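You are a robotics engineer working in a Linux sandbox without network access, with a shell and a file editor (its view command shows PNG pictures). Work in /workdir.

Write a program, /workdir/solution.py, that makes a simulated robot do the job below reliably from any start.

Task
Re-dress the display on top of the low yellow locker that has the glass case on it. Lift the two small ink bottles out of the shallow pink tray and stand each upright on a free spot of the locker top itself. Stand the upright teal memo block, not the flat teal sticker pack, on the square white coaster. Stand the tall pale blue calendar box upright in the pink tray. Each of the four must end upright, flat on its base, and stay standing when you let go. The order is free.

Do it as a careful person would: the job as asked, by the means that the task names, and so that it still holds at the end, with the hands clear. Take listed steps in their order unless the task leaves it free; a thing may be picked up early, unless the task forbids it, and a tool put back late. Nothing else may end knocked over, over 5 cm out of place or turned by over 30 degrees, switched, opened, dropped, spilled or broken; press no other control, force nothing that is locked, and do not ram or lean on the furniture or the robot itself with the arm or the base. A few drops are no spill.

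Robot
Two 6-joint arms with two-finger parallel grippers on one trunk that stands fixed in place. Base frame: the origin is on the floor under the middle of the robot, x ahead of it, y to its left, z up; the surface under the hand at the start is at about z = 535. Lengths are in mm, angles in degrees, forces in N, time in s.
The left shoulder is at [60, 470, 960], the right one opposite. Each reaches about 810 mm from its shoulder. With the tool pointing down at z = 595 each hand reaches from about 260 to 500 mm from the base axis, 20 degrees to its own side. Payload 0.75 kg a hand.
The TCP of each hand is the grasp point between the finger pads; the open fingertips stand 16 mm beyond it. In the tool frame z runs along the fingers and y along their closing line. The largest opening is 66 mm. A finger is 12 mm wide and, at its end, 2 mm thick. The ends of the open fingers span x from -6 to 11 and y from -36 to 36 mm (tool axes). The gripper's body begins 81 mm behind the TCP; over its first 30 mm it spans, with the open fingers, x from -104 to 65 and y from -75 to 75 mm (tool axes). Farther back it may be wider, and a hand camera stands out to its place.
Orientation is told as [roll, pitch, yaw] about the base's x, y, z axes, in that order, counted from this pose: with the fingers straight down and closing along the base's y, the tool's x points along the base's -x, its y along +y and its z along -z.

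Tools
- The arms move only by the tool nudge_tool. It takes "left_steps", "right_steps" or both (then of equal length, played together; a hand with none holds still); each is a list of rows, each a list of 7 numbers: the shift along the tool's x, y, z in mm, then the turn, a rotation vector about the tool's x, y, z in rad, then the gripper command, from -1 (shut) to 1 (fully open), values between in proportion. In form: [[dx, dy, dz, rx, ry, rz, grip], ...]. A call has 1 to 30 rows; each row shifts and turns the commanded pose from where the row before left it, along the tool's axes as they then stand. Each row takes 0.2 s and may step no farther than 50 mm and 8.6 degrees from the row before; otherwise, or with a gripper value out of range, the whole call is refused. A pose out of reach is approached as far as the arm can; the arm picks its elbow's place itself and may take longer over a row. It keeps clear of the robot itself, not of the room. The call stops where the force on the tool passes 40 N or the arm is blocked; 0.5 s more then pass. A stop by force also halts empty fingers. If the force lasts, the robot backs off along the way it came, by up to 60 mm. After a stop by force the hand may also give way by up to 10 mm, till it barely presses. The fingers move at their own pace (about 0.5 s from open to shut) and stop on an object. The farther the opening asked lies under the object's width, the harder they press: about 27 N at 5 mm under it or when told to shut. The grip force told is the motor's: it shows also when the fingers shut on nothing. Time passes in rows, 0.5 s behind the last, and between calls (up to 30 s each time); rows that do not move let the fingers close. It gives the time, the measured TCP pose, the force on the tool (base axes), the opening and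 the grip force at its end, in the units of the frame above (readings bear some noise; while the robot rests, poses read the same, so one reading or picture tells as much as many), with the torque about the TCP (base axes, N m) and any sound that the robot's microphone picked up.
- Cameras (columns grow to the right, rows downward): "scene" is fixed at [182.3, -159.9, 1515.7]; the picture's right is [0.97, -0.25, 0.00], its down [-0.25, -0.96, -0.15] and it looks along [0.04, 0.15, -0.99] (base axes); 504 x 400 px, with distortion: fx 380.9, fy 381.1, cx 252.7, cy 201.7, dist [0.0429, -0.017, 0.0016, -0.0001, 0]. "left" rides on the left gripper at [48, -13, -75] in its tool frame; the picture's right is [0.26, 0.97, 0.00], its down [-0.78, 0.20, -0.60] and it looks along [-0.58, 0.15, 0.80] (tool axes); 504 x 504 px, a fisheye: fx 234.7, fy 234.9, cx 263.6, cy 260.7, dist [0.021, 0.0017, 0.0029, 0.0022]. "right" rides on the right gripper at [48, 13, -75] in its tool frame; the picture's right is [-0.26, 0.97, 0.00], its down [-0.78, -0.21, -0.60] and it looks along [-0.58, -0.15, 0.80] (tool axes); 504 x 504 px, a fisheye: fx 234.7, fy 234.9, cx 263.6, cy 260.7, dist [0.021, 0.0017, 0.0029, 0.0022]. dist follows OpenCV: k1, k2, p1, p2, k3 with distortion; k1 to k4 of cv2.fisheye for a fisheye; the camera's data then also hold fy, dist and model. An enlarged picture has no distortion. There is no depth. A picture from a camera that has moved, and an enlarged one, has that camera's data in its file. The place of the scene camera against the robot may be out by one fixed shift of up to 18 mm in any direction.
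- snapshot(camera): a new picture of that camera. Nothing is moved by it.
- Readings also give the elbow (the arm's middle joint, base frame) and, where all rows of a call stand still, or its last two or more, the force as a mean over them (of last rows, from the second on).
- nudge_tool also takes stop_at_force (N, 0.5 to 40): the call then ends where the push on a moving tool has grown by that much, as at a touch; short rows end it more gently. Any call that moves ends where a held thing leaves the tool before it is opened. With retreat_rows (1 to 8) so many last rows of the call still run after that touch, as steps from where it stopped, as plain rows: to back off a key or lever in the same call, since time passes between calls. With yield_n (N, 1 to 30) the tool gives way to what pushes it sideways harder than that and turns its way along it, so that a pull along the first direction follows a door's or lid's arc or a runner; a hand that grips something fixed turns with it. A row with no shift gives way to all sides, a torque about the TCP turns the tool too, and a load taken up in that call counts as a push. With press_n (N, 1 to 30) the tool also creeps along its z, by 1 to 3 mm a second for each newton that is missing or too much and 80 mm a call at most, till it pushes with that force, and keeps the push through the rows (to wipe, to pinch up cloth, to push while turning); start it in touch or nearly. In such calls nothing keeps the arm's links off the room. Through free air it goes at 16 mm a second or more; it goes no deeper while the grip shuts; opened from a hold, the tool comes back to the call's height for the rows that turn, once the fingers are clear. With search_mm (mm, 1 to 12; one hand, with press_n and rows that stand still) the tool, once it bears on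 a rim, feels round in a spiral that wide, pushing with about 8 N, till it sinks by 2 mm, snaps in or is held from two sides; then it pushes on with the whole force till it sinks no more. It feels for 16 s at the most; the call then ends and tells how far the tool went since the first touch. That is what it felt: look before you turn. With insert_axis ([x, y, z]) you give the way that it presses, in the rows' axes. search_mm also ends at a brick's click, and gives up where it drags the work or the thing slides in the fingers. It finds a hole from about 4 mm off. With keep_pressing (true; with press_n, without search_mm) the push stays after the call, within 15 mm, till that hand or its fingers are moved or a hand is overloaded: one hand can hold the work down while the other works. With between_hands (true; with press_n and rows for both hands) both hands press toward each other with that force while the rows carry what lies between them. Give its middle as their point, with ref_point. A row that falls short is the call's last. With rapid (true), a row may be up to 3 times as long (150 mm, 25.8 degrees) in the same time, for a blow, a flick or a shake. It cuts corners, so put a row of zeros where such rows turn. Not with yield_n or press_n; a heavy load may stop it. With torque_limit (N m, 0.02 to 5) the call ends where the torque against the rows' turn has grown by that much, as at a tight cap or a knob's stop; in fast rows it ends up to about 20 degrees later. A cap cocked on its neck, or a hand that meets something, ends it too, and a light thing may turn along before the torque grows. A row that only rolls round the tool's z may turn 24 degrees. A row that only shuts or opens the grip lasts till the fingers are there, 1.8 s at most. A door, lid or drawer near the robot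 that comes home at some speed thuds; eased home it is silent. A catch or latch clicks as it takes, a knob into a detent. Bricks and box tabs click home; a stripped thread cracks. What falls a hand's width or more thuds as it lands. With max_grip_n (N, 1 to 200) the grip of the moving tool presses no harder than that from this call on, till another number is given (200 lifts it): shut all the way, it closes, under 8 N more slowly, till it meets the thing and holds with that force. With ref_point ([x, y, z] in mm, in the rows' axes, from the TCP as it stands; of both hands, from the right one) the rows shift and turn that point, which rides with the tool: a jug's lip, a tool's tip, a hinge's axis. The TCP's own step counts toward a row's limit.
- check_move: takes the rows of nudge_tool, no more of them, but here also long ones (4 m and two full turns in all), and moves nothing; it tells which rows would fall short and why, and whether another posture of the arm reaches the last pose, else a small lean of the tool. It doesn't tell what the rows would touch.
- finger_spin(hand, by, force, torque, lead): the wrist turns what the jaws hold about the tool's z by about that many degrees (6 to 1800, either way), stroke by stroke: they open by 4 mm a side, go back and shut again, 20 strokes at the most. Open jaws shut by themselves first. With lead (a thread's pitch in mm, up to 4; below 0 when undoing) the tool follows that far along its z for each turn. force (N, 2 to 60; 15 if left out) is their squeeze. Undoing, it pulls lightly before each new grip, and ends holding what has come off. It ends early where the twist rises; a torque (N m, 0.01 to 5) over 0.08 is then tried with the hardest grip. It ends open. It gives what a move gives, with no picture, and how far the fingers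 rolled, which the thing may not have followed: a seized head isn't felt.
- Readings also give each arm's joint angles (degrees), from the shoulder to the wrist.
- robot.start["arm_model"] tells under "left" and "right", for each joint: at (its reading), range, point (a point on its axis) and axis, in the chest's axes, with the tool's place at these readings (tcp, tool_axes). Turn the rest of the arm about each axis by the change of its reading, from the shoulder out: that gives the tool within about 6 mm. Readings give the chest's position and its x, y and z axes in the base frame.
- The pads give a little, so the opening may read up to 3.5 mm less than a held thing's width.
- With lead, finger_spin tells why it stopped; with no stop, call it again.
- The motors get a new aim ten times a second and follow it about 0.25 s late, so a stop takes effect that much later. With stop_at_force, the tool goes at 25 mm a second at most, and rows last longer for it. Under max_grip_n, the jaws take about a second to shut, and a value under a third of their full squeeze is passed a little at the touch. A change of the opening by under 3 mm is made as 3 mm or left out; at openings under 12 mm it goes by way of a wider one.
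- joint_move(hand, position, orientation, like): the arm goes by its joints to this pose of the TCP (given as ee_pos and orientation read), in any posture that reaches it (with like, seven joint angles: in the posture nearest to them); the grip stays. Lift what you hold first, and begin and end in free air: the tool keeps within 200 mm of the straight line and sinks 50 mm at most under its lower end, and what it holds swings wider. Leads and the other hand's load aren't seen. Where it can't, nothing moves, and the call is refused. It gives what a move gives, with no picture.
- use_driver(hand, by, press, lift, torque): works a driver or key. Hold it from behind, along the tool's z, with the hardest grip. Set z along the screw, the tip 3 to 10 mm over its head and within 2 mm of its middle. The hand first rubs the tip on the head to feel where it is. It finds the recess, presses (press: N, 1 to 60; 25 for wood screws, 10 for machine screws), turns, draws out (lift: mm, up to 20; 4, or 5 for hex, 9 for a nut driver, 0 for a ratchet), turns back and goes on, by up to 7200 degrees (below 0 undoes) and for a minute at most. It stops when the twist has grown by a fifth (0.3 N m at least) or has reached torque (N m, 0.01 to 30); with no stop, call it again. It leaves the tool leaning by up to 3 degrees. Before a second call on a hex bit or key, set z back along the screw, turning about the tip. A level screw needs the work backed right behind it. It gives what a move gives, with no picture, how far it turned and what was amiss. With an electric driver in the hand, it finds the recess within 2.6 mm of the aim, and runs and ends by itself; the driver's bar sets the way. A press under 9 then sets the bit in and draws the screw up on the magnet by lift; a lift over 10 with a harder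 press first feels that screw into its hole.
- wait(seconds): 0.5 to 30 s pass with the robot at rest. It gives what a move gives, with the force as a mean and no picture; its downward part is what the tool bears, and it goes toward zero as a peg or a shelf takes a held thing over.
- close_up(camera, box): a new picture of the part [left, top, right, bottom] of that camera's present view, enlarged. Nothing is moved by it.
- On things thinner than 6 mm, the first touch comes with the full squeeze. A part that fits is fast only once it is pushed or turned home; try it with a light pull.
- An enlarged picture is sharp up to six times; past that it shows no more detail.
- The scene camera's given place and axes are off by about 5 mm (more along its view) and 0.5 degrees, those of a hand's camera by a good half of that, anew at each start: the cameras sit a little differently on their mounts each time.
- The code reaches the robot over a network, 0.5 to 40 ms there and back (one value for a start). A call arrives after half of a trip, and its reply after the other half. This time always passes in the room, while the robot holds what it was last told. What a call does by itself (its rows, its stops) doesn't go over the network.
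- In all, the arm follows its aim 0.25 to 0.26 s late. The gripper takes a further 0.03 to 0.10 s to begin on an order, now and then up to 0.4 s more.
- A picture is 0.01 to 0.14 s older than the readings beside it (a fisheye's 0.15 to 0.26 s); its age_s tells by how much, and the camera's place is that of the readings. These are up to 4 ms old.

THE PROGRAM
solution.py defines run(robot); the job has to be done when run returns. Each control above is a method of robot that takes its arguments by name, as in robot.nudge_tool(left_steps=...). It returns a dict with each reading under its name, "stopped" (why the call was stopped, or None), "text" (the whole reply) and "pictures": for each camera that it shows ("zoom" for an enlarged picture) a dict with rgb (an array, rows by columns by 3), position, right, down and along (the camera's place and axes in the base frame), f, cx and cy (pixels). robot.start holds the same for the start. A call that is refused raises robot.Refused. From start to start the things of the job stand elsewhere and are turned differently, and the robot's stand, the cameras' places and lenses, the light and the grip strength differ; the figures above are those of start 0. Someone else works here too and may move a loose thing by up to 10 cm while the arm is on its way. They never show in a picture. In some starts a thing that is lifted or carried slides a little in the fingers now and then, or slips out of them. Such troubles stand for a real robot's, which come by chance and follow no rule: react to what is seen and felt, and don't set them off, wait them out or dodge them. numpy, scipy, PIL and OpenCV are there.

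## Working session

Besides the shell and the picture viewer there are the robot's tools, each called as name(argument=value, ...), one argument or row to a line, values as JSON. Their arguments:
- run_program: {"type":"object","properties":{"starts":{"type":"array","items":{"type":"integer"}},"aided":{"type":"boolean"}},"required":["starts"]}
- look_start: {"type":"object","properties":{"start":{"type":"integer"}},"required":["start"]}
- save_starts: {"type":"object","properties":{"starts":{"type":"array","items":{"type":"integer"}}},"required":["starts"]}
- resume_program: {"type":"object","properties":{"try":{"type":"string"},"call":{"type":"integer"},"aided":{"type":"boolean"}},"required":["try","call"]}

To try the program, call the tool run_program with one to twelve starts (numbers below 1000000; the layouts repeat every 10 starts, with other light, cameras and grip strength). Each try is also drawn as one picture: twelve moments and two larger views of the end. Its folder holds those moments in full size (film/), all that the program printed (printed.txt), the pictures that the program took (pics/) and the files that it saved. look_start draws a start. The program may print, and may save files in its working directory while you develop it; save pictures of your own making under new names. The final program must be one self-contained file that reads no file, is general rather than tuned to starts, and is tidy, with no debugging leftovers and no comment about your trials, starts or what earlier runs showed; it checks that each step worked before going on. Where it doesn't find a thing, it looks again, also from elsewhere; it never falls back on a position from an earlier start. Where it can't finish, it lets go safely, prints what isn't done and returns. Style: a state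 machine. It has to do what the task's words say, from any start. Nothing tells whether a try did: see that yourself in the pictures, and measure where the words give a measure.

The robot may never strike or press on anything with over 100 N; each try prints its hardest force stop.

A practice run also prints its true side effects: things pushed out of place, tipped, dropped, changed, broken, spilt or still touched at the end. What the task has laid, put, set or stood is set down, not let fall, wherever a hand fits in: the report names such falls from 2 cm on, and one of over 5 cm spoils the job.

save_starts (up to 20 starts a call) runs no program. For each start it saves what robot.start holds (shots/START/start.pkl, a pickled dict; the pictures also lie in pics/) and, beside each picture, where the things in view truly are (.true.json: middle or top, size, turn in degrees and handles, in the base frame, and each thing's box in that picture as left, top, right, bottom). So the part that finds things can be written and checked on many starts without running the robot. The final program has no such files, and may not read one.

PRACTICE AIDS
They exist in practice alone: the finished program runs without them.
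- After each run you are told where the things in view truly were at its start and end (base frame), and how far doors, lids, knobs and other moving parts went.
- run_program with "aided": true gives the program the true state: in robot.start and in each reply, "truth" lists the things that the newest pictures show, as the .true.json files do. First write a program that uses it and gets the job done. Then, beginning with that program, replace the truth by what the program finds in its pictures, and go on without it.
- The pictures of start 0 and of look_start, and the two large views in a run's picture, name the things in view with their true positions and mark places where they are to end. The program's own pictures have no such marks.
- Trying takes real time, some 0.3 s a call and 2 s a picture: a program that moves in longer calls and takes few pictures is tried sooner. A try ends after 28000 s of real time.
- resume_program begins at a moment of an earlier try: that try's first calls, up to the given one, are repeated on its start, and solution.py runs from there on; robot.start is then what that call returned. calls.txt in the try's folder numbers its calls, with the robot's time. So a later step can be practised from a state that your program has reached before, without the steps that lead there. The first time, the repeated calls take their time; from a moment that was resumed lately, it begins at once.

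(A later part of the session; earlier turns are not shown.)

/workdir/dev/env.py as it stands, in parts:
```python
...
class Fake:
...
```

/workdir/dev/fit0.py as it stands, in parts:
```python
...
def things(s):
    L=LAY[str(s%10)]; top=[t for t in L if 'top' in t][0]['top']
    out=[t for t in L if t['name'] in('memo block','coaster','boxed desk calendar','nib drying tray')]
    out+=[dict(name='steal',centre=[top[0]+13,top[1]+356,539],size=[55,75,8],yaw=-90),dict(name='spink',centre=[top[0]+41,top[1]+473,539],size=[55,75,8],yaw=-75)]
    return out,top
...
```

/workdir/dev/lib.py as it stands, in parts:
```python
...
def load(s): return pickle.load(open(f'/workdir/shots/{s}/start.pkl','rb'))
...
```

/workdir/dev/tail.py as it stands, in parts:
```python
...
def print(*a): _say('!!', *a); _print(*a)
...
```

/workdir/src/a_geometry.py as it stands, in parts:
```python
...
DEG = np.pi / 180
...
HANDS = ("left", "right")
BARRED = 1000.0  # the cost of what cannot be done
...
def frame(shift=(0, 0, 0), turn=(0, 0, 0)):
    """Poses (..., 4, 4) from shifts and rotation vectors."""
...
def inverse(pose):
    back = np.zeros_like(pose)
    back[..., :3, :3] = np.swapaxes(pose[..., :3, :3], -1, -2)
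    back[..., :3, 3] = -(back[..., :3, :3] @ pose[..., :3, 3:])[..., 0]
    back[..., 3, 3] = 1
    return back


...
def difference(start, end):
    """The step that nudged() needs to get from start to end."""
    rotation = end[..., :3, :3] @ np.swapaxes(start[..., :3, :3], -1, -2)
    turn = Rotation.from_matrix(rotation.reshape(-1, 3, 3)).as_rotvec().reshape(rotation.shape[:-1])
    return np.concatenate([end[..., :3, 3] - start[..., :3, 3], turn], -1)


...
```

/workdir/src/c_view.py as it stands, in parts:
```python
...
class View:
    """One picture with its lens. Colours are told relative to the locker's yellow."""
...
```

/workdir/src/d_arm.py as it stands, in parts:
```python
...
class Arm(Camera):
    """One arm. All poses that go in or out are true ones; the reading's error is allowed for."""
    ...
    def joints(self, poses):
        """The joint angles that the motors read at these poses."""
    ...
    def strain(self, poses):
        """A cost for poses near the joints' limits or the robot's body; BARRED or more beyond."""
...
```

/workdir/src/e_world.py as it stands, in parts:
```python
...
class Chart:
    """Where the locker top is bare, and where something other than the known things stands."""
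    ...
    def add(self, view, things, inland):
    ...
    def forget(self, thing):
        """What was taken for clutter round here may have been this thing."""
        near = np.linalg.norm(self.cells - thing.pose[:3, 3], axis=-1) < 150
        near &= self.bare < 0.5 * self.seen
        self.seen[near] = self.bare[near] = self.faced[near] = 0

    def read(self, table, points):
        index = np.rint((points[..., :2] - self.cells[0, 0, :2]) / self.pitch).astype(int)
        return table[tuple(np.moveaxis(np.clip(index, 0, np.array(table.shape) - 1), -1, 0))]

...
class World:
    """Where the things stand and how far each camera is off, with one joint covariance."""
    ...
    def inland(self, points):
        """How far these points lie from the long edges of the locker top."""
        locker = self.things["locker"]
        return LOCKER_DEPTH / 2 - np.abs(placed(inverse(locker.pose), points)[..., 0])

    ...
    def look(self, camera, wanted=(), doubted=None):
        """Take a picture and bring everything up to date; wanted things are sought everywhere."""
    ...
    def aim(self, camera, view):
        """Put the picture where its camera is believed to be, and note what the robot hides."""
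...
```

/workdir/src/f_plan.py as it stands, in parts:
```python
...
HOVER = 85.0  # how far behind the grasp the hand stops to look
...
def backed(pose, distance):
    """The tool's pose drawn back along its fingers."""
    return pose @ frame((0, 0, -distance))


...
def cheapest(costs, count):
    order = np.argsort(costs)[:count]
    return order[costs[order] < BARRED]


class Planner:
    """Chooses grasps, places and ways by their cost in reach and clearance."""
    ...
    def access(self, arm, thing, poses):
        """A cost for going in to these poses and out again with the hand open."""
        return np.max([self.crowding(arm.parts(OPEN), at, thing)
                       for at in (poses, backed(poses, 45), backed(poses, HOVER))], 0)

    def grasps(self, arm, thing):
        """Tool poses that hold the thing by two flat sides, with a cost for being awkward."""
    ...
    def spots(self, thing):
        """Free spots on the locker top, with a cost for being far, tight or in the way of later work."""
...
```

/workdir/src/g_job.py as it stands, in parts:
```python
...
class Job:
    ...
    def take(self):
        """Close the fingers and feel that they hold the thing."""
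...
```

View /workdir/runs/010_start9/film.png

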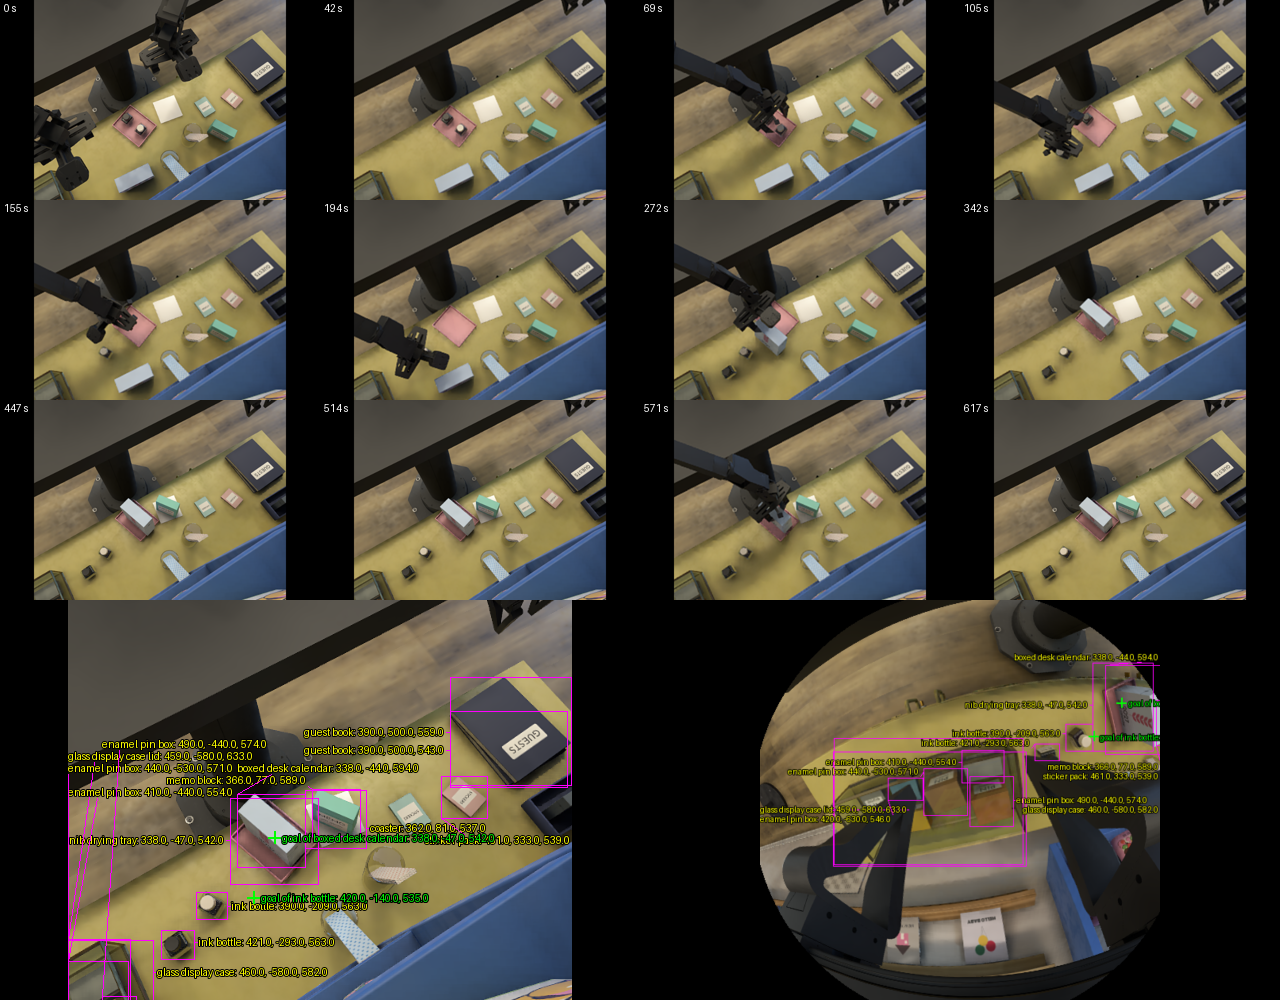

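```bash
cd /workdir && cat > dev/slides.py <<'E'
exec(open('/workdir/dev/env.py').read())
import re
for run in sorted(glob.glob(f'/workdir/runs/{sys.argv[1]}*')):
    D=pickle.load(open(run+'/log.pkl','rb')); last=None; name=None; st=''
    for l in open(run+'/log.txt'):
        if l.startswith('pick') and 'cost 1000' not in l: name=l.split()[1]
        if l.startswith('=='): st=l.split()[1]
        if l.startswith('== take'): last=None
        m=re.match(r'#(\d+) look.*hold \[(.*)\]',l)
        if m:
            h=np.array(m[2].split(),float); H=frame(h[:3],h[3:]*DEG); c=inverse(H)
            r=D['log'][int(m[1])-1][2]; T=[x for x in r.get('truth',[]) if name[:3] in x['name'] or (name[0] in 'wb' and 'bottle' in x['name'])]
            T=max(T,key=lambda x:x['centre'][2]) if T else None
            tt='true z %s tilt %s'%(T['foot_top_z'][0],T['tilt']) if T else ''
            d=difference(last,c)*[1,1,1,57,57,57] if last is not None else None
            if (d is not None and np.abs(d).max()>4) or (d is None and T and (T['tilt']>4 or T['foot_top_z'][0]<556)): print(run[-12:],m[1],st,name[:3],'tcp in thing',c[:3,3],d,tt)
            last=c
E
python3 dev/slides.py 010; python3 dev/slides.py 008
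cat > dev/fric.py <<'E'
exec(open('/workdir/dev/env.py').read())
for run in sorted(glob.glob(f'/workdir/runs/{sys.argv[1]}*')):
  D=pickle.load(open(run+'/log.pkl','rb'))
  for h in HANDS:
    a=Arm(Fake(D['start']),h); cmd=a.read.copy(); rows=[]; q0=a.joints(a.read)
    for n,k,r in D['log']:
        if h+'_steps' not in k: continue
        for s in k[h+'_steps']: cmd=cmd@frame(s[:3],s[3:6])
        a.take(r); q=a.joints(a.read)
        if r['stopped'] or any('out of reach' in x for x in r): break
        if a.read[2,3]<720: rows.append(np.r_[(a.joints(cmd)-q)/DEG,(q-q0)/DEG])
        q0=q
    if len(rows)<40: continue
    R=np.array(rows); o=[]
    for j in range(6):
        up,dn=R[(R[:,6+j]>.08)&(R[:,6+j]<2),j],R[(R[:,6+j]<-.08)&(R[:,6+j]>-2),j]
        o.append('%.2f±%.2f'%((np.median(up)-np.median(dn))/2,np.hypot(up.std(),dn.std())/2))
    print(run[-12:],h[0],len(R),*o,'| mid',np.median(R[:,:6],0).round(2).tolist())
E
python3 dev/fric.py 010
```

```text
s/010_start0 114 set_down bla tcp in thing [ 1.3  2.9 34.1] [ 0.3 -0.   0.1 -7.9  0.   0.6] true z 552.0 tilt 1
s/010_start0 125 set_down bla tcp in thing [ 1.2  4.1 35. ] [-0.1  1.4  1.3 10.5 -0.2  0.2] true z 540.0 tilt 6
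s/010_start2 80 set_down bla tcp in thing [ 3.6 -1.4 41.3] [ 1.   0.2 -0.6 -1.6 13.3  0.4] true z 544.0 tilt 1
s/010_start5 127 carry cal tcp in thing [  5.7  -1.2 106.5] [ 3.6  0.5 17.3 -1.8 -1.   3. ] true z 545.0 tilt 7
s/010_start6 158 set_down mem tcp in thing [ 0.  -1.6 85.7] [ 0.2  1.2  4.3 -0.2 -0.  -1.5] true z 550.0 tilt 2
s/010_start9 39 set_down whi tcp in thing [-0.2 -0.8 42.8] [-0.1 -0.7  0.8 -4.2  0.6  0.8] true z 550.0 tilt 11
s/010_start9 43 set_down whi tcp in thing [ 0.1 -1.1 43.1] [ 0.3 -0.3  0.2 -7.5  0.4 -0.1] true z 551.0 tilt 6
s/010_start9 106 set_down bla tcp in thing [ 4.1 -1.  39.3] [ 2.9 -1.   4.4  1.3 15.1  0.1] true z 552.0 tilt 1
s/010_start9 146 carry cal tcp in thing [-31.8   2.   80.5] [-20.4   1.4  -8.3   2.  -14.6   3.2] true z 535.0 tilt 12
s/010_start9 293 lift cal tcp in thing [13.2  3.  98.1] None true z 539.0 tilt 5
s/010_start9 295 carry cal tcp in thing [  7.1   0.9 117.8] [ -6.1  -2.1  19.6   1.  -19.3   0.4] true z 543.0 tilt 11
s/010_start9 300 set_down cal tcp in thing [ 12.5  -0.3 114.3] [ 5.4 -1.2 -3.5  0.1 10.6  0.4] true z 547.0 tilt 12
s/008_start4 32 carry whi tcp in thing [ 0.3  1.9 41.4] [-0.1  1.8  0.9 12.3 -1.5 -0.4] true z 569.0 tilt 3
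s/008_start4 36 set_down whi tcp in thing [ 0.  -0.4 40.4] [ -0.2  -2.4  -1.  -12.    0.9  -0.6] true z 547.0 tilt 13
s/010_start0 r 134 0.09±0.12 1.19±0.43 0.43±0.18 0.05±0.26 0.14±0.16 0.03±0.20 | mid [0.11, 0.01, 0.12, 0.23, -0.41, -0.04]
/010_start14 l 40 0.14±0.07 1.25±0.11 0.29±0.13 0.11±0.28 0.07±0.17 0.03±0.23 | mid [-0.03, -0.5, -0.02, 0.03, -0.07, -0.17]
/010_start14 r 88 0.13±0.12 1.22±0.21 0.29±0.16 0.19±0.37 0.14±0.17 0.12±0.32 | mid [-0.1, -0.22, 0.12, -0.22, -0.16, 0.0]
s/010_start2 r 84 0.11±0.10 1.14±0.12 0.24±0.17 0.20±0.48 0.13±0.18 0.06±0.35 | mid [0.11, -0.39, 0.23, 0.0, -0.23, 0.17]
s/010_start5 r 96 0.12±0.12 1.20±0.26 0.32±0.15 0.26±0.40 0.17±0.19 0.07±0.36 | mid [0.03, -0.5, -0.08, 0.05, -0.3, 0.01]
s/010_start6 r 85 0.14±0.07 1.22±0.13 0.33±0.15 0.04±0.37 0.12±0.17 -0.03±0.32 | mid [0.32, -0.26, -0.05, 0.76, -0.07, -0.36]
s/010_start7 r 85 0.14±0.11 1.15±0.44 0.31±0.17 0.04±0.38 0.14±0.21 0.06±0.36 | mid [0.14, -0.1, 0.07, 0.82, -0.33, -0.59]
s/010_start9 r 163 0.14±0.08 1.16±0.24 0.31±0.19 0.05±0.43 0.14±0.17 0.11±0.39 | mid [0.13, -0.42, -0.2, 0.49, -0.14, -0.24]
```

```bash
cd /workdir && grep -n 'look.*hold' runs/010_start2/log.txt | sed -n 1,12p | cut -c1-190; grep -n 'look.*hold' runs/010_start9/log.txt | sed -n 1,8p | cut -c1-190; SZ=330 COLS=4 python3 dev/show.py 010_start2 76@150,150,220 80@150,150,220 80:ink@150,150,220 84@150,150,220; cp view/o.png view/a.png; SZ=330 COLS=4 python3 dev/show.py 010_start9 35@150,150,220 39@150,150,220 "39:ink or white@150,150,220" 43@150,150,220; python3 -c "
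import cv2,numpy as np
cv2.imwrite('view/o.png',np.vstack([cv2.imread('view/a.png'),cv2.imread('view/o.png')]))"
```

```text
49:#21 look r 1.0s [-8.  -3.4 -1.6  0.1 -1.8  3.4] tra 100/41 coa 100/21 mem 90/100 whi 79/57 bla 84/38 tea 46/100 pin 42/100 hold [  -1.    -0.7   38.2 -126.8 -126.9    2.9]
53:#24 look r 0.2s [-2.   3.  -4.  -0.6 -1.8  3.2] cal 50/32 whi 66/71 hold [  -0.4   -1.1   38.  -126.4 -126.2    2.9]
60:#29 look r 0.6s [-2.7  4.5 -3.8 -0.5 -1.7  3.4] cal 60/30 whi 70/71 hold [   0.3   -1.4   37.7 -125.9 -125.5    3. ]
65:#33 look r 0.7s [-3.   4.9 -3.5 -0.5 -1.7  3.5] cal 60/30 whi 70/71 hold [   1.    -1.8   37.6 -124.9 -125.1    3.2]
68:#36 look r 0.6s [-3.   5.  -3.6 -0.6 -1.7  3.3] cal 57/28 whi 73/71 hold [   1.9   -2.2   37.4 -123.5 -125.2    3.7]
95:#54 look r 0.5s [-6.3 -0.8 -1.2 -0.4 -0.7  3.5] loc 45/20 tra 100/52 coa 100/23 whi 72/69 bla 90/52 hold [  6.1  -1.1  37.5 178.5   0.5 -18.8]
99:#57 look r 0.2s [-3.2 -4.8 -1.1 -1.4 -1.2  3.3] cal 28/14 bla 65/54 hold [  6.5  -1.1  38.1 178.6   1.9 -17.6]
106:#62 look r 0.6s [-2.5 -4.7 -1.2 -1.1 -1.   3.6] cal 16/12 bla 86/52 hold [  6.6  -0.9  40.5 178.7   2.4 -17.7]
111:#66 look r 0.6s [-2.  -5.1 -1.1 -1.  -0.9  3.6] bla 85/50 hold [  6.3  -1.3  41.1 179.    3.2 -18.3]
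115:#69 look r 0.6s [-1.5 -5.4 -1.2 -1.  -0.8  3.8] cal 33/12 bla 81/52 hold [   6.2   -1.3   41.1 -178.9   -3.6   18.3]
120:#73 look r 0.8s [-1.4 -5.4 -1.2 -0.9 -0.8  3.9] bla 81/52 hold [   6.2   -1.5   41.3 -178.7   -4.1   18.2]
124:#76 look r 0.7s [-1.2 -5.7 -1.2 -0.9 -0.8  3.9] bla 86/52 hold [   6.1   -1.8   41.5 -178.5   -4.6   18.5]
62:#34 look r 0.8s [ 7.7  7.3 -2.6 -2.4 -0.2  1.1] tra 100/43 coa 100/57 cal 100/26 whi 92/64 bla 82/69 tea 100/30 tal 100/13 low 100/16 hold [  -4.5   -0.6   42.2 -123.1  124.5   -5.8]
66:#36 look r 0.2s [ 4.1  7.5 -1.1 -2.   0.9  1.4] loc 0/13 tra 71/43 coa 23/55 cal 100/30 whi 81/64 bla 82/66 hold [  -5.    -0.4   41.7 -123.1  124.1   -6.6]
71:#39 look r 0.8s [ 4.9  7.5 -1.  -2.1  0.8  1.3] loc 10/11 tra 80/41 coa 22/57 cal 100/28 whi 88/59 bla 82/69 hold [  -8.9   -1.    41.9 -121.4  120.7  -10.4]
76:#43 look r 0.8s [ 5.9  7.3 -0.6 -2.1  0.6  1.2] loc 0/12 tra 85/43 coa 19/55 cal 100/28 whi 95/57 bla 78/66 hold [ -14.7   -1.    40.5 -116.8  116.5  -17.4]
81:#47 look r 0.8s [ 7.5  6.9  0.2 -2.2  0.3  1.2] tra 75/41 coa 27/57 cal 100/28 whi 95/54 bla 75/66 hold [ -14.    -0.9   39.3 -117.1  116.9  -17.5]
86:#51 look r 0.9s [ 7.8  6.9  0.8 -2.5  0.3  1.1] tra 57/43 coa 57/55 cal 100/28 whi 100/54 bla 82/66 hold [ -14.6   -0.1   37.  -116.7  115.   -20. ]
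90:#54 look r 1.0s [ 8.4  7.2  1.3 -2.6  0.4  1.2] tra 70/41 coa 35/52 cal 100/26 whi 95/54 bla 60/66 hold [ -14.1    0.    37.5 -117.7  115.2  -19.4]
94:#57 look r 0.8s [ 8.5  7.1  1.2 -2.7  0.5  1.3] tra 60/41 coa 36/50 cal 100/26 whi 95/57 bla 67/66 hold [ -12.7    0.5   38.8 -119.4  116.9  -18. ]Traceback (most recent call last):
  File "/workdir/dev/show.py", line 10, in <module>
    v=View(r['pictures'][k['camera']]); v.pose=r['belief']['view']
                         ~^^^^^^^^^^
KeyError: 'camera'
```

```bash
cd /workdir && SZ=330 COLS=4 python3 dev/show.py 010_start2 54@150,150,220 76@150,150,220 80@150,150,220 80:ink@150,150,220; cp view/o.png view/a.png; SZ=330 COLS=4 python3 dev/show.py 010_start9 34@150,150,220 36@150,150,220 43@150,150,220 36; python3 -c "
import cv2,numpy as np
cv2.imwrite('view/o.png',np.vstack([cv2.imread('view/a.png'),cv2.imread('view/o.png')]))"; sed -n 124,140p runs/010_start2/log.txt | cut -c1-190;  sed -n 62,76p runs/010_start9/log.txt | cut -c1-190
```

```text
#76 look r 0.7s [-1.2 -5.7 -1.2 -0.9 -0.8  3.9] bla 86/52 hold [   6.1   -1.8   41.5 -178.5   -4.6   18.5]
#77  move r 2 [ 485.6 -345.   582.9] err [-2.1  0.3  0.2  0.1 -0.1 -0. ] F [ 12.9   4.2 -14.1] w 33.1
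#78  move r 2 [ 485.6 -345.   582.9] err [ 2.7  0.7  2.4  0.3 -0.3  0.1] F [-11.1  -3.5   7.3] w 33.1
#79  move r 2 [ 485.6 -345.   582.9] err [ 0.8  0.5  1.1 -0.3 -0.1  0.1] F [0.7 0.  2.7] w 33.1
  put black-capped bottle [ 483.1 -340.7  541.2] yaw 119 up 0.97 score 0.72
#80 look r 0.6s [-1.  -5.6 -1.2 -0.9 -0.8  4. ] bla 94/40 hold [  14.4   -2.3   38.8 -173.9   -5.    38.9]
#81  move r 5 [ 485.  -344.3  582.3] err [-3.2 -1.9  0.1 -0.3  0.3  0. ] F [-6.7 -4.8  6.9] w 33.1
#82  move r 2 [ 485.  -344.3  582.3] err [ 0.6  0.9  0.7  0.2 -0.2 -0.2] F [-7.5 -3.2  8.8] w 33.1
#83  move r 2 [ 485.  -344.3  582.3] err [ 1.8  1.5 -0.1  0.  -0.   0.4] F [-5.8 -2.2  6.1] w 33.1
  put black-capped bottle [ 490.3 -350.   537.6] yaw 120 up 1.00 score 0.79
#84 look r 0.8s [-1.1 -5.6 -1.7 -0.8 -0.5  3.9] bla 94/42 hold [  14.2   -2.5   38.8 -173.7   -4.9   37.9]
#85  move r 4 [ 485.1 -344.5  577.6] err [ 0.8 -0.8  1.1 -0.  -0.2 -0.1] F [3.8 2.6 7. ] w 33.1
#86  move r 4 [ 485.1 -344.5  574.7] err [ 2.2  1.3  3.8  0.3 -0.2 -0. ] F [-8.  -5.7 15.8] w 33.1
== release
  put black-capped bottle [ 485.2 -346.7  535. ] yaw 120 up 1.00 score 0.79
#88  move r 13 [ 460.  -310.4  665.4] err [-3.3 -1.  -4.1 -0.5  0.2 -0.2] F [ 10.    4.9 -12.6] w 66.0
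#89 look r 2.4s [-2.5 -2.6 -0.1 -0.8 -0.4  3.9] loc 72/14 cal 95/40 whi 87/78 bla 96/59
#34 look r 0.8s [ 7.7  7.3 -2.6 -2.4 -0.2  1.1] tra 100/43 coa 100/57 cal 100/26 whi 92/64 bla 82/69 tea 100/30 tal 100/13 low 100/16 hold [  -4.5   -0.6   42.2 -123.1  124.5   -5.8]
== carry
  route 0.0s [389. -40. 605.] [ 390. -204.  605.]
#35  move r 22 [ 389.9 -204.   605.5] err [-0.6  2.3  1.3  0.6  0.2 -0.3] F [  7.4   6.8 -12.6] w 41.3
#36 look r 0.2s [ 4.1  7.5 -1.1 -2.   0.9  1.4] loc 0/13 tra 71/43 coa 23/55 cal 100/30 whi 81/64 bla 82/66 hold [  -5.    -0.4   41.7 -123.1  124.1   -6.6]
== set_down
#37  move r 2 [ 390.2 -204.1  605. ] err [ 3.6  2.   3.3  0.8 -0.4  0.4] F [-7.  -7.7  7.9] w 41.3
#38  move r 4 [ 390.2 -204.1  592.9] err [ 0.1 -0.6 -0.3 -0.2 -0.2  0.2] F [-4.5 -6.2  8.7] w 41.3
  put white-capped bottle [ 388.5 -200.3  548.5] yaw 30 up 1.00 score 0.80
#39 look r 0.8s [ 4.9  7.5 -1.  -2.1  0.8  1.3] loc 10/11 tra 80/41 coa 22/57 cal 100/28 whi 88/59 bla 82/69 hold [  -8.9   -1.    41.9 -121.4  120.7  -10.4]
#40  move r 2 [ 390.  -204.5  593.9] err [ 0.7 -1.8  0.2 -0.1 -0.3 -0.1] F [-7.8 -8.   8.1] w 41.3
#41  move r 2 [ 390.  -204.5  593.9] err [-0.5  1.  -0.3  0.2  0.5  0.3] F [-7.4 -7.9  7.2] w 41.3
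#42  move r 2 [ 390.  -204.5  593.9] err [-0.9 -1.2 -0.5 -0.4 -0.1 -0.1] F [ 7.2  6.5 -6.1] w 41.3
  put white-capped bottle [ 384.8 -197.   547.2] yaw 29 up 0.99 score 0.78
#43 look r 0.8s [ 5.9  7.3 -0.6 -2.1  0.6  1.2] loc 0/12 tra 85/43 coa 19/55 cal 100/28 whi 95/57 bla 78/66 hold [ -14.7   -1.    40.5 -116.8  116.5  -17.4]
```

View /workdir/view/o.png

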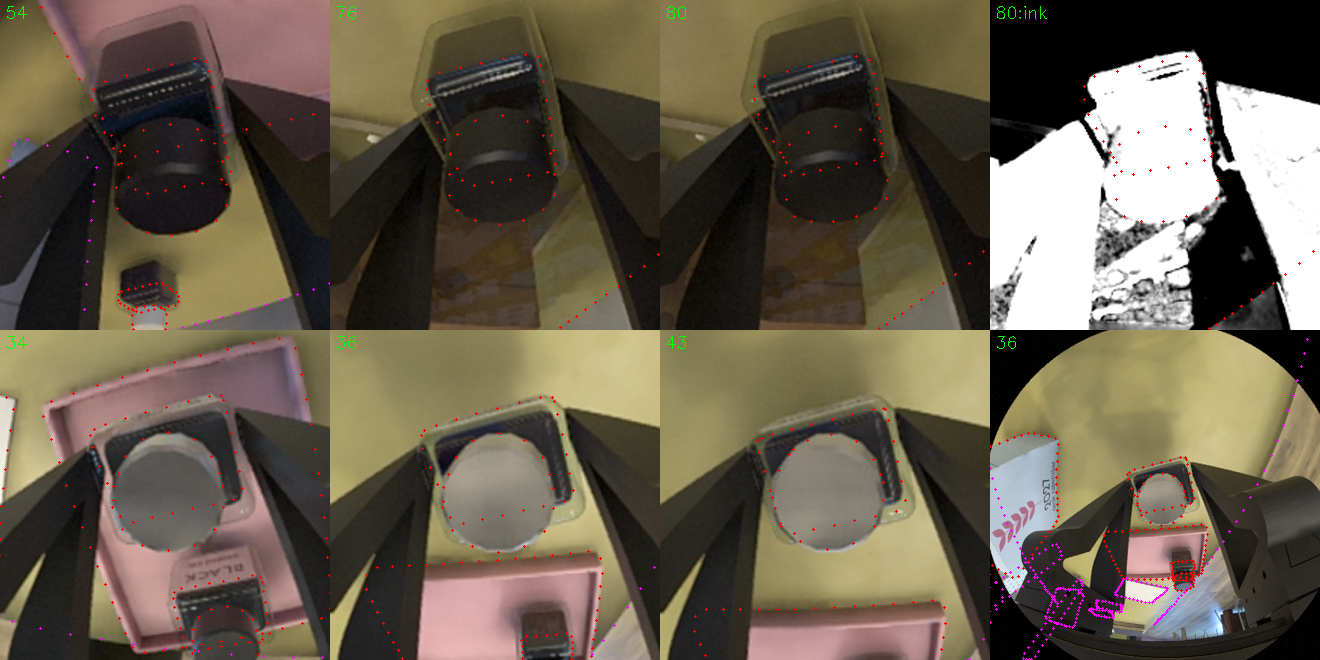

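```bash
cd /workdir && cat >> dev/env.py <<'E'
def replay(run,upto):
    """World as believed after call `upto` of a logged run"""
    run=glob.glob(f'/workdir/runs/{run}')[0]; D=pickle.load(open(run+'/log.pkl','rb')); w=World(Fake(D['start'])); cams={c.name:c for c in [w.scene,*w.arms]}
    for name,k,r in D['log'][:upto]:
        if name!='snapshot':
            for a in w.arms: a.take(r)
            continue
        b=r['belief']; cam=cams[k['camera']]; v=View(r['pictures'][k['camera']]); known=w.known
        cam.error=difference(cam.read,b['view']@inverse(cam.mount))
        for t in w.things.values():
            t.known=t.name in b['things']
            if t.known: t.pose=b['things'][t.name][0]
            if t.known and t not in known and not t.furniture: w.chart.forget(t)
        w.aim(cam,v)
        if w.things['locker'].known: w.chart.add(v,w.known,w.inland(Chart.cells))
    return w
E
cat > dev/v.py <<'E'
exec(open('/workdir/dev/env.py').read())
w=replay('010_start3',50); P=Planner(w); t=w.things['black-capped bottle']; arm=w.arms[1]
g,c=P.grasps(arm,t); s1,s2=arm.strain(g),arm.strain(backed(g,HOVER)); print(len(g),(s1<BARRED).sum(),(s2<BARRED).sum(),((s1<BARRED)&(s2<BARRED)).sum())
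c=c+np.maximum(s1,s2); b=cheapest(c,1200); a=P.access(arm,t,g[b]); print(np.sort(c[b]+a)[:10])
sp,sc=P.spots(t); print(len(sp),sc.min(),sc.max()); print(sp[:,:2].astype(int).tolist()[::4])
for k in b[np.argsort(c[b]+a)[:3]]: print(g[k][:3,2].round(2).tolist(),arm.joints(g[k])/DEG,c[k])
# friction vs reach
R=[]
for run in sorted(glob.glob(f'/workdir/runs/010*')):
  D=pickle.load(open(run+'/log.pkl','rb'))
  for h in HANDS:
    a=Arm(Fake(D['start']),h); cmd=a.read.copy(); q0=a.joints(a.read); o0=None
    for n,k,r in D['log']:
        if h+'_steps' not in k: continue
        for s in k[h+'_steps']: cmd=cmd@frame(s[:3],s[3:6])
        a.take(r); q=a.joints(a.read); o=(a.joints(cmd)-q)/DEG; d=(q-q0)/DEG
        if o0 is not None and np.abs(d).max()<6 and not r['stopped']: R.append(np.r_[o-o0,d,d0,np.linalg.norm((a.read[:3,3]-a.shoulder)[:2]),a.opening,a.read[2,3]])
        q0,o0,d0=q,o,d
R=np.array(R)
for j in range(6):
    m=(R[:,6+j]*R[:,12+j]<0)&(np.abs(R[:,6+j])>.06)&(np.abs(R[:,12+j])>.06); x=R[m,j]*np.sign(R[m,6+j])/2
    print(j,m.sum(),np.percentile(x,[10,25,50,75,90]).round(2).tolist(),'vs reach',np.polyfit(R[m,18]-450,x,1).round(4).tolist())
E
python3 dev/v.py
```

```text
5100 1816 2345 1569
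[0.7 0.7 0.7 0.8 1.1 1.1 1.2 1.3 1.3 1.4]
90 2.779833137654786 10.689592194915466
[[550, -140], [534, -140], [518, -124], [582, -156], [582, -204], [486, -124], [582, -220], [470, -108], [550, -172], [582, -252], [470, -76], [518, -108], [326, 196], [326, 212], [502, -140], [326, 276], [358, 356], [598, -140], [326, 308], [598, -204], [598, -236], [598, -268], [598, -316]]
[0.1, 0.01, -0.99] [ 61.5  14.5  75.7 -10.8  25.2  70.5] 0.6685768783247303
[0.0, 0.0, -1.0] [ 59.2  13.7  72.8   1.4  29.8 -32.8] 0.7153173849772414
[0.0, 0.0, -1.0] [59.2 13.7 72.8  1.4 29.8 57.2] 0.7375619455300475
0 335 [0.06, 0.09, 0.13, 0.16, 0.19] vs reach [0.0001, 0.1253]
1 53 [0.71, 0.99, 1.1, 1.21, 1.24] vs reach [0.0014, 1.0258]
2 399 [0.11, 0.2, 0.3, 0.37, 0.45] vs reach [0.0, 0.2884]
3 491 [-0.16, -0.07, 0.05, 0.17, 0.27] vs reach [0.0, 0.0541]
4 426 [-0.09, 0.0, 0.11, 0.2, 0.28] vs reach [0.0001, 0.1019]
5 494 [-0.2, -0.08, 0.06, 0.18, 0.32] vs reach [0.0, 0.0501]
```

```bash
cd /workdir && cat > dev/tr.py <<'E'
"""tr.py run name from to: log lines with truth of the named thing"""
import sys,glob,pickle,re
run=glob.glob(f'/workdir/runs/{sys.argv[1]}')[0]; D=pickle.load(open(run+'/log.pkl','rb')); nm=sys.argv[2]; a,b=map(int,sys.argv[3:5]); n=0; mv=len(sys.argv)>5
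for l in open(run+'/log.txt'):
    l=l.rstrip(); m=re.match(r'#(\d+)',l)
    if m: n=int(m[1])
    if not a<=n<=b or (l.startswith('  put') and nm[:3] not in l) or l.startswith('  route') and not mv or (' move ' in l and not mv): continue
    if ' look ' in l:
        l=re.sub(r' \d\.\ds \[[^\]]*\]','',l); l=re.sub(r' (loc|tea|pin|tal|low) \d+/\d+','',l); r=D['log'][n-1][2]
        B=[(k,v[0]) for k,v in r['belief']['things'].items() if nm in k]
        l+=' BEL '+' '.join('%.0f,%.0f,%.0f up%.2f'%(*p[:3,3],p[2,2]) for k,p in B)
        l+=' TRUE '+' '.join('%s y%s t%s z%s'%([int(c) for c in x['centre']],int(x['yaw']),x['tilt'],int(x['foot_top_z'][0])) for x in r.get('truth',[]) if nm in x['name'])
    print(re.sub(r' +',' ',l)[:230])
E
python3 dev/tr.py 010_start9 calendar 167 186; echo ...; python3 dev/tr.py 010_start9 calendar 240 332; SZ=400 python3 dev/show.py 010_start9 180 185 295
```

```text
#167 look r tra 100/27 coa 100/15 cal 88/83 whi 93/71 bla 72/69 BEL 399,-99,535 up1.00 TRUE [398, -112, 590] y17 t0 z535
== take
 put calendar box [398.8 -98.6 535.1] yaw 18 up 1.00 score 0.73
== lift
 put calendar box [ 373.6 -106.2 554.4] yaw 18 up 0.97 score 0.57
#172 look r tra 95/45 coa 94/50 cal 75/80 whi 94/45 bla 71/66 hold [ 26.6 0.1 99. 0.3 -167.3 -0.1] BEL 376,-106,555 up0.98 TRUE [400, -111, 618] y18 t0 z563
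== carry
#174 look r tra 92/58 coa 100/57 cal 78/74 whi 83/88 bla 72/69 hold [ 24.8 0.1 99.1 0. -167.8 0.1] BEL 352,-59,563 up1.00 TRUE [359, -69, 626] y18 t12 z559
== set_down
#178 look r tra 100/47 coa 100/55 cal 58/56 whi 81/88 bla 72/69 hold [ 24.8 0.1 99.1 -0.4 -168. -0.1] BEL 336,-34,555 up1.00 TRUE [345, -44, 618] y17 t11 z553
#180 look r tra 95/50 coa 100/52 cal 58/56 whi 83/88 bla 75/69 hold [ 24.7 0.1 99. -0.7 -168. -0.1] BEL 338,-33,546 up1.00 TRUE [347, -44, 608] y18 t11 z543
== release
 put calendar box [338.7 -33. 539. ] yaw 18 up 1.00 score 0.61
 put calendar box [292.1 -45.2 599. ] yaw 16 up 0.00 score 0.71
#185 look r tra 95/85 coa 100/76 cal 62/86 whi 91/88 bla 85/66 BEL 293,-44,599 up-0.00 TRUE [348, -42, 599] y17 t5 z539
== choose
pick calendar box 0.0s cost 1000.0
pick calendar box 0.0s cost 1000.0
!! No safe grasp for the calendar box as it stands.
pick memo block 0.1s cost 24.2 left at [554.2 213.8 534.9] tool z [0.33, 0.03, -0.94] q [-32.2 9.9 53.4 20.1 35.3 101.9]
== approach
...
== approach
 put calendar box [287.1 -45.2 599. ] yaw 16 up 0.00 score 0.84
#243 look r tra 97/84 coa 100/55 mem 76/42 cal 67/100 whi 94/90 bla 88/64 BEL 287,-46,599 up-0.00 TRUE [348, -42, 599] y17 t5 z539
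== choose
pick calendar box 0.1s cost 1000.0
pick calendar box 0.1s cost 1000.0
!! No safe grasp for the calendar box as it stands.
== finish
#245 look s tra 76/89 coa 100/78 mem 84/97 cal 67/68 whi 80/97 bla 96/59 BEL 288,-46,599 up-0.00 TRUE [348, -42, 599] y17 t5 z539
== survey
 put calendar box [350. -25. 539.] yaw 16 up 1.00 score 0.50
#246 look s tra 86/79 coa 100/78 mem 84/95 cal 81/76 whi 82/97 bla 100/59 BEL 351,-26,539 up1.00 TRUE [348, -42, 599] y17 t5 z539
== choose
pick calendar box 0.3s cost 1.0 right at [350.6 -26.2 539. ] tool z [0.0, 0.0, -1.0] q [ 55.8 14.3 57.5 2.5 45.3 -141.6]
== approach
#249 look r tra 87/69 coa 100/57 mem 91/92 cal 66/100 whi 91/85 bla 84/61 BEL 350,-26,539 up1.00 TRUE [348, -42, 599] y17 t5 z539
 put calendar box [297.1 -40.2 599. ] yaw 16 up 0.00 score 0.74
#253 look r tra 100/23 coa 100/47 mem 94/90 cal 67/100 whi 92/64 BEL 297,-41,599 up-0.00 TRUE [348, -42, 599] y17 t5 z539
!! approach: the fingers could not be set round the calendar box
== recover
#256 look r tra 90/69 coa 100/57 mem 94/87 cal 67/100 whi 94/85 bla 84/59 BEL 297,-42,599 up-0.00 TRUE [348, -42, 599] y17 t5 z539
== survey
#259 look s tra 84/81 coa 100/78 mem 94/87 cal 73/68 whi 82/97 bla 96/59 BEL 298,-42,599 up-0.00 TRUE [348, -42, 599] y17 t5 z539
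== choose
pick calendar box 0.1s cost 1000.0
pick calendar box 0.1s cost 1000.0
!! No safe grasp for the calendar box as it stands.
== finish
#260 look s tra 82/81 coa 100/78 mem 91/87 cal 73/68 whi 82/97 bla 100/59 BEL 298,-43,599 up-0.00 TRUE [348, -42, 599] y17 t5 z539
== survey
 put calendar box [350. -25. 539.] yaw 16 up 1.00 score 0.51
#261 look s tra 92/79 coa 100/78 mem 94/87 cal 81/76 whi 82/97 bla 92/59 BEL 351,-26,539 up1.00 TRUE [348, -42, 599] y17 t5 z539
== choose
pick calendar box 0.3s cost 4.0 right at [350.6 -26. 539. ] tool z [0.3, 0.09, -0.95] q [ 60.2 18.3 70.3 -27.3 24.9 68.4]
== approach
 put calendar box [355. -25. 539.] yaw 16 up 1.00 score 0.79
#263 look r tra 95/85 coa 100/73 mem 63/47 cal 65/82 whi 86/88 bla 78/66 BEL 350,-26,539 up1.00 TRUE [348, -42, 599] y17 t5 z539
#266 look r tra 96/58 coa 100/68 mem 69/32 cal 43/82 whi 81/88 bla 75/69 BEL 350,-26,539 up1.00 TRUE [348, -42, 599] y17 t5 z539
!! approach: the calendar box is not seen where it should be
== recover
 put calendar box [355. -25. 539.] yaw 16 up 1.00 score 0.81
#269 look r tra 97/85 coa 100/73 mem 63/47 cal 61/88 whi 94/88 bla 92/66 BEL 350,-26,539 up1.00 TRUE [348, -42, 599] y17 t5 z539
== survey
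#271 look s tra 86/79 coa 100/78 mem 88/90 cal 78/76 whi 80/97 bla 96/59 BEL 350,-26,539 up1.00 TRUE [348, -42, 599] y17 t5 z539
== choose
pick calendar box 0.3s cost 5.8 right at [349.6 -26. 539.3] tool z [0.3, 0.09, -0.95] q [ 59.6 18.5 69.9 -23.6 25.9 -116.2]
== approach
#274 look r tra 90/71 coa 90/55 mem 84/82 cal 63/100 whi 97/80 bla 73/61 BEL 350,-26,539 up1.00 TRUE [348, -42, 599] y17 t5 z539
 put calendar box [345. -30. 539.] yaw 16 up 1.00 score 0.67
#278 look r tra 100/19 coa 72/28 mem 100/75 cal 80/100 whi 100/19 BEL 346,-30,539 up1.00 TRUE [348, -42, 599] y17 t5 z539
#281 look r tra 90/23 coa 92/34 mem 100/80 cal 80/100 whi 85/33 bla 100/14 BEL 346,-30,539 up1.00 TRUE [348, -42, 599] y17 t5 z539
#284 look r tra 100/10 mem 100/37 cal 70/100 whi 100/11 BEL 346,-30,540 up1.00 TRUE [348, -42, 599] y17 t5 z539
#288 look r tra 100/15 mem 100/35 cal 73/100 BEL 346,-30,540 up1.00 TRUE [348, -42, 599] y17 t5 z539
== take
 put calendar box [346.8 -31.7 539.6] yaw 16 up 1.00 score 0.59
== lift
 put calendar box [373.2 -23.1 556.7] yaw 19 up 0.95 score 0.35
#293 look r mem 100/50 cal 73/76 whi 86/35 hold [ -14.5 1.6 98. -179. 2. -1.2] BEL 373,-22,558 up0.96 TRUE [351, -41, 600] y18 t5 z539
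== carry
 put calendar box [298.9 -18.2 552.9] yaw 18 up 0.95 score 0.49
#295 look r tra 100/41 coa 84/34 mem 89/70 cal 68/63 whi 78/78 hold [-47.3 1.8 108.1 177. -1.7 31.5] BEL 298,-19,554 up0.94 TRUE [320, -23, 609] y18 t11 z543
== set_down
 put calendar box [351.5 -27. 559.5] yaw 17 up 0.99 score 0.66
#300 look r tra 100/15 mem 100/57 cal 95/66 whi 100/40 hold [-31.2 0.5 110.7 179.1 -1.2 14.9] BEL 356,-25,559 up0.98 TRUE [346, -41, 614] y17 t12 z547
#302 look r tra 100/19 coa 100/44 mem 96/80 cal 85/66 whi 96/61 hold [-30.6 0.2 110.7 179.3 -1.1 14.5] BEL 335,-33,555 up1.00 TRUE [336, -46, 611] y18 t0 z556
#306 look r tra 100/19 coa 88/44 mem 93/80 cal 85/66 whi 96/61 hold [ -30.2 -0.1 110.6 -179.4 1.1 -14.1] BEL 336,-31,556 up1.00 TRUE [337, -45, 611] y18 t0 z556
#309 look r tra 100/19 coa 94/44 mem 96/77 cal 85/66 whi 92/59 bla 80/11 hold [ -29.9 -0.3 110.5 -179.3 1. -13.9] BEL 337,-31,556 up1.00 TRUE [338, -45, 612] y18 t1 z557
#313 look r tra 100/19 coa 100/47 mem 92/70 cal 90/66 whi 88/61 hold [ -29.5 -0.4 110.4 -179.2 1.1 -13.5] BEL 336,-31,546 up1.00 TRUE [337, -45, 601] y17 t1 z546
#316 look r tra 100/19 coa 100/47 mem 100/70 cal 90/66 whi 84/59 hold [ -29.3 -0.5 110.4 -179.2 1. -13.4] BEL 335,-31,546 up1.00 TRUE [336, -44, 601] y18 t1 z546
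#320 look r tra 100/17 coa 100/52 mem 96/65 cal 95/66 whi 96/69 hold [ -29.2 -0.6 110.3 -179.1 1.1 -13.3] BEL 334,-36,543 up1.00 TRUE [335, -50, 599] y18 t1 z543
 put calendar box [327.9 -34.5 543. ] yaw 18 up 0.99 score 0.72
#323 look r tra 100/19 coa 94/50 mem 100/70 cal 90/66 whi 88/59 hold [ -29.1 -0.6 110.3 -179.1 1. -13.1] BEL 337,-32,545 up1.00 TRUE [337, -46, 600] y18 t1 z545
== release
 put calendar box [337.9 -31.7 539. ] yaw 18 up 1.00 score 0.72
#329 look r tra 90/69 coa 100/55 mem 93/77 cal 93/100 whi 88/85 bla 80/61 BEL 337,-30,539 up1.00 TRUE [338, -44, 594] y18 t0 z539
== choose
== finish
#332 look s tra 85/87 coa 100/78 mem 94/85 cal 90/66 whi 80/97 bla 96/59 BEL 337,-29,539 up1.00 TRUE [338, -44, 594] y18 t0 z539
end locker [ 461.3 -126.3 534.9] 0
end tray [338. -32.7 535.6] 18
end coaster [361.9 97.6 535.4] 79
end memo block [366.1 93.1 538.5] 35
end calendar box [337.2 -29.2 539.1] 18
end white-capped bottle [ 390.5 -196.1 534.1] 28
end black-capped bottle [ 421.7 -280.6 534.6] -81
end teal sticker pack [433.3 235.5 535.2] 91
end pink sticker pack [461.6 356.9 535.2] 105
end tall glass [510.7 102.2 534.9] -2
end low glass [541.3 -9.9 533.7] -2
```

View /workdir/view/o.png

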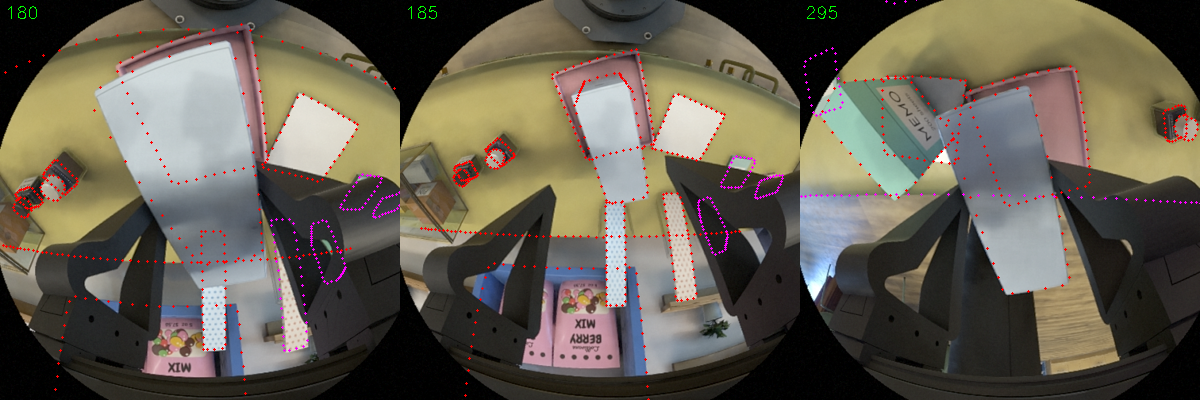

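```bash
cd /workdir && SZ=350 COLS=4 python3 dev/show.py 010_start9 167 "167:pale blue" 172 "172:pale blue" 146 "146:pale blue" 180 "180:pale blue"
```

```text
(no output)
```

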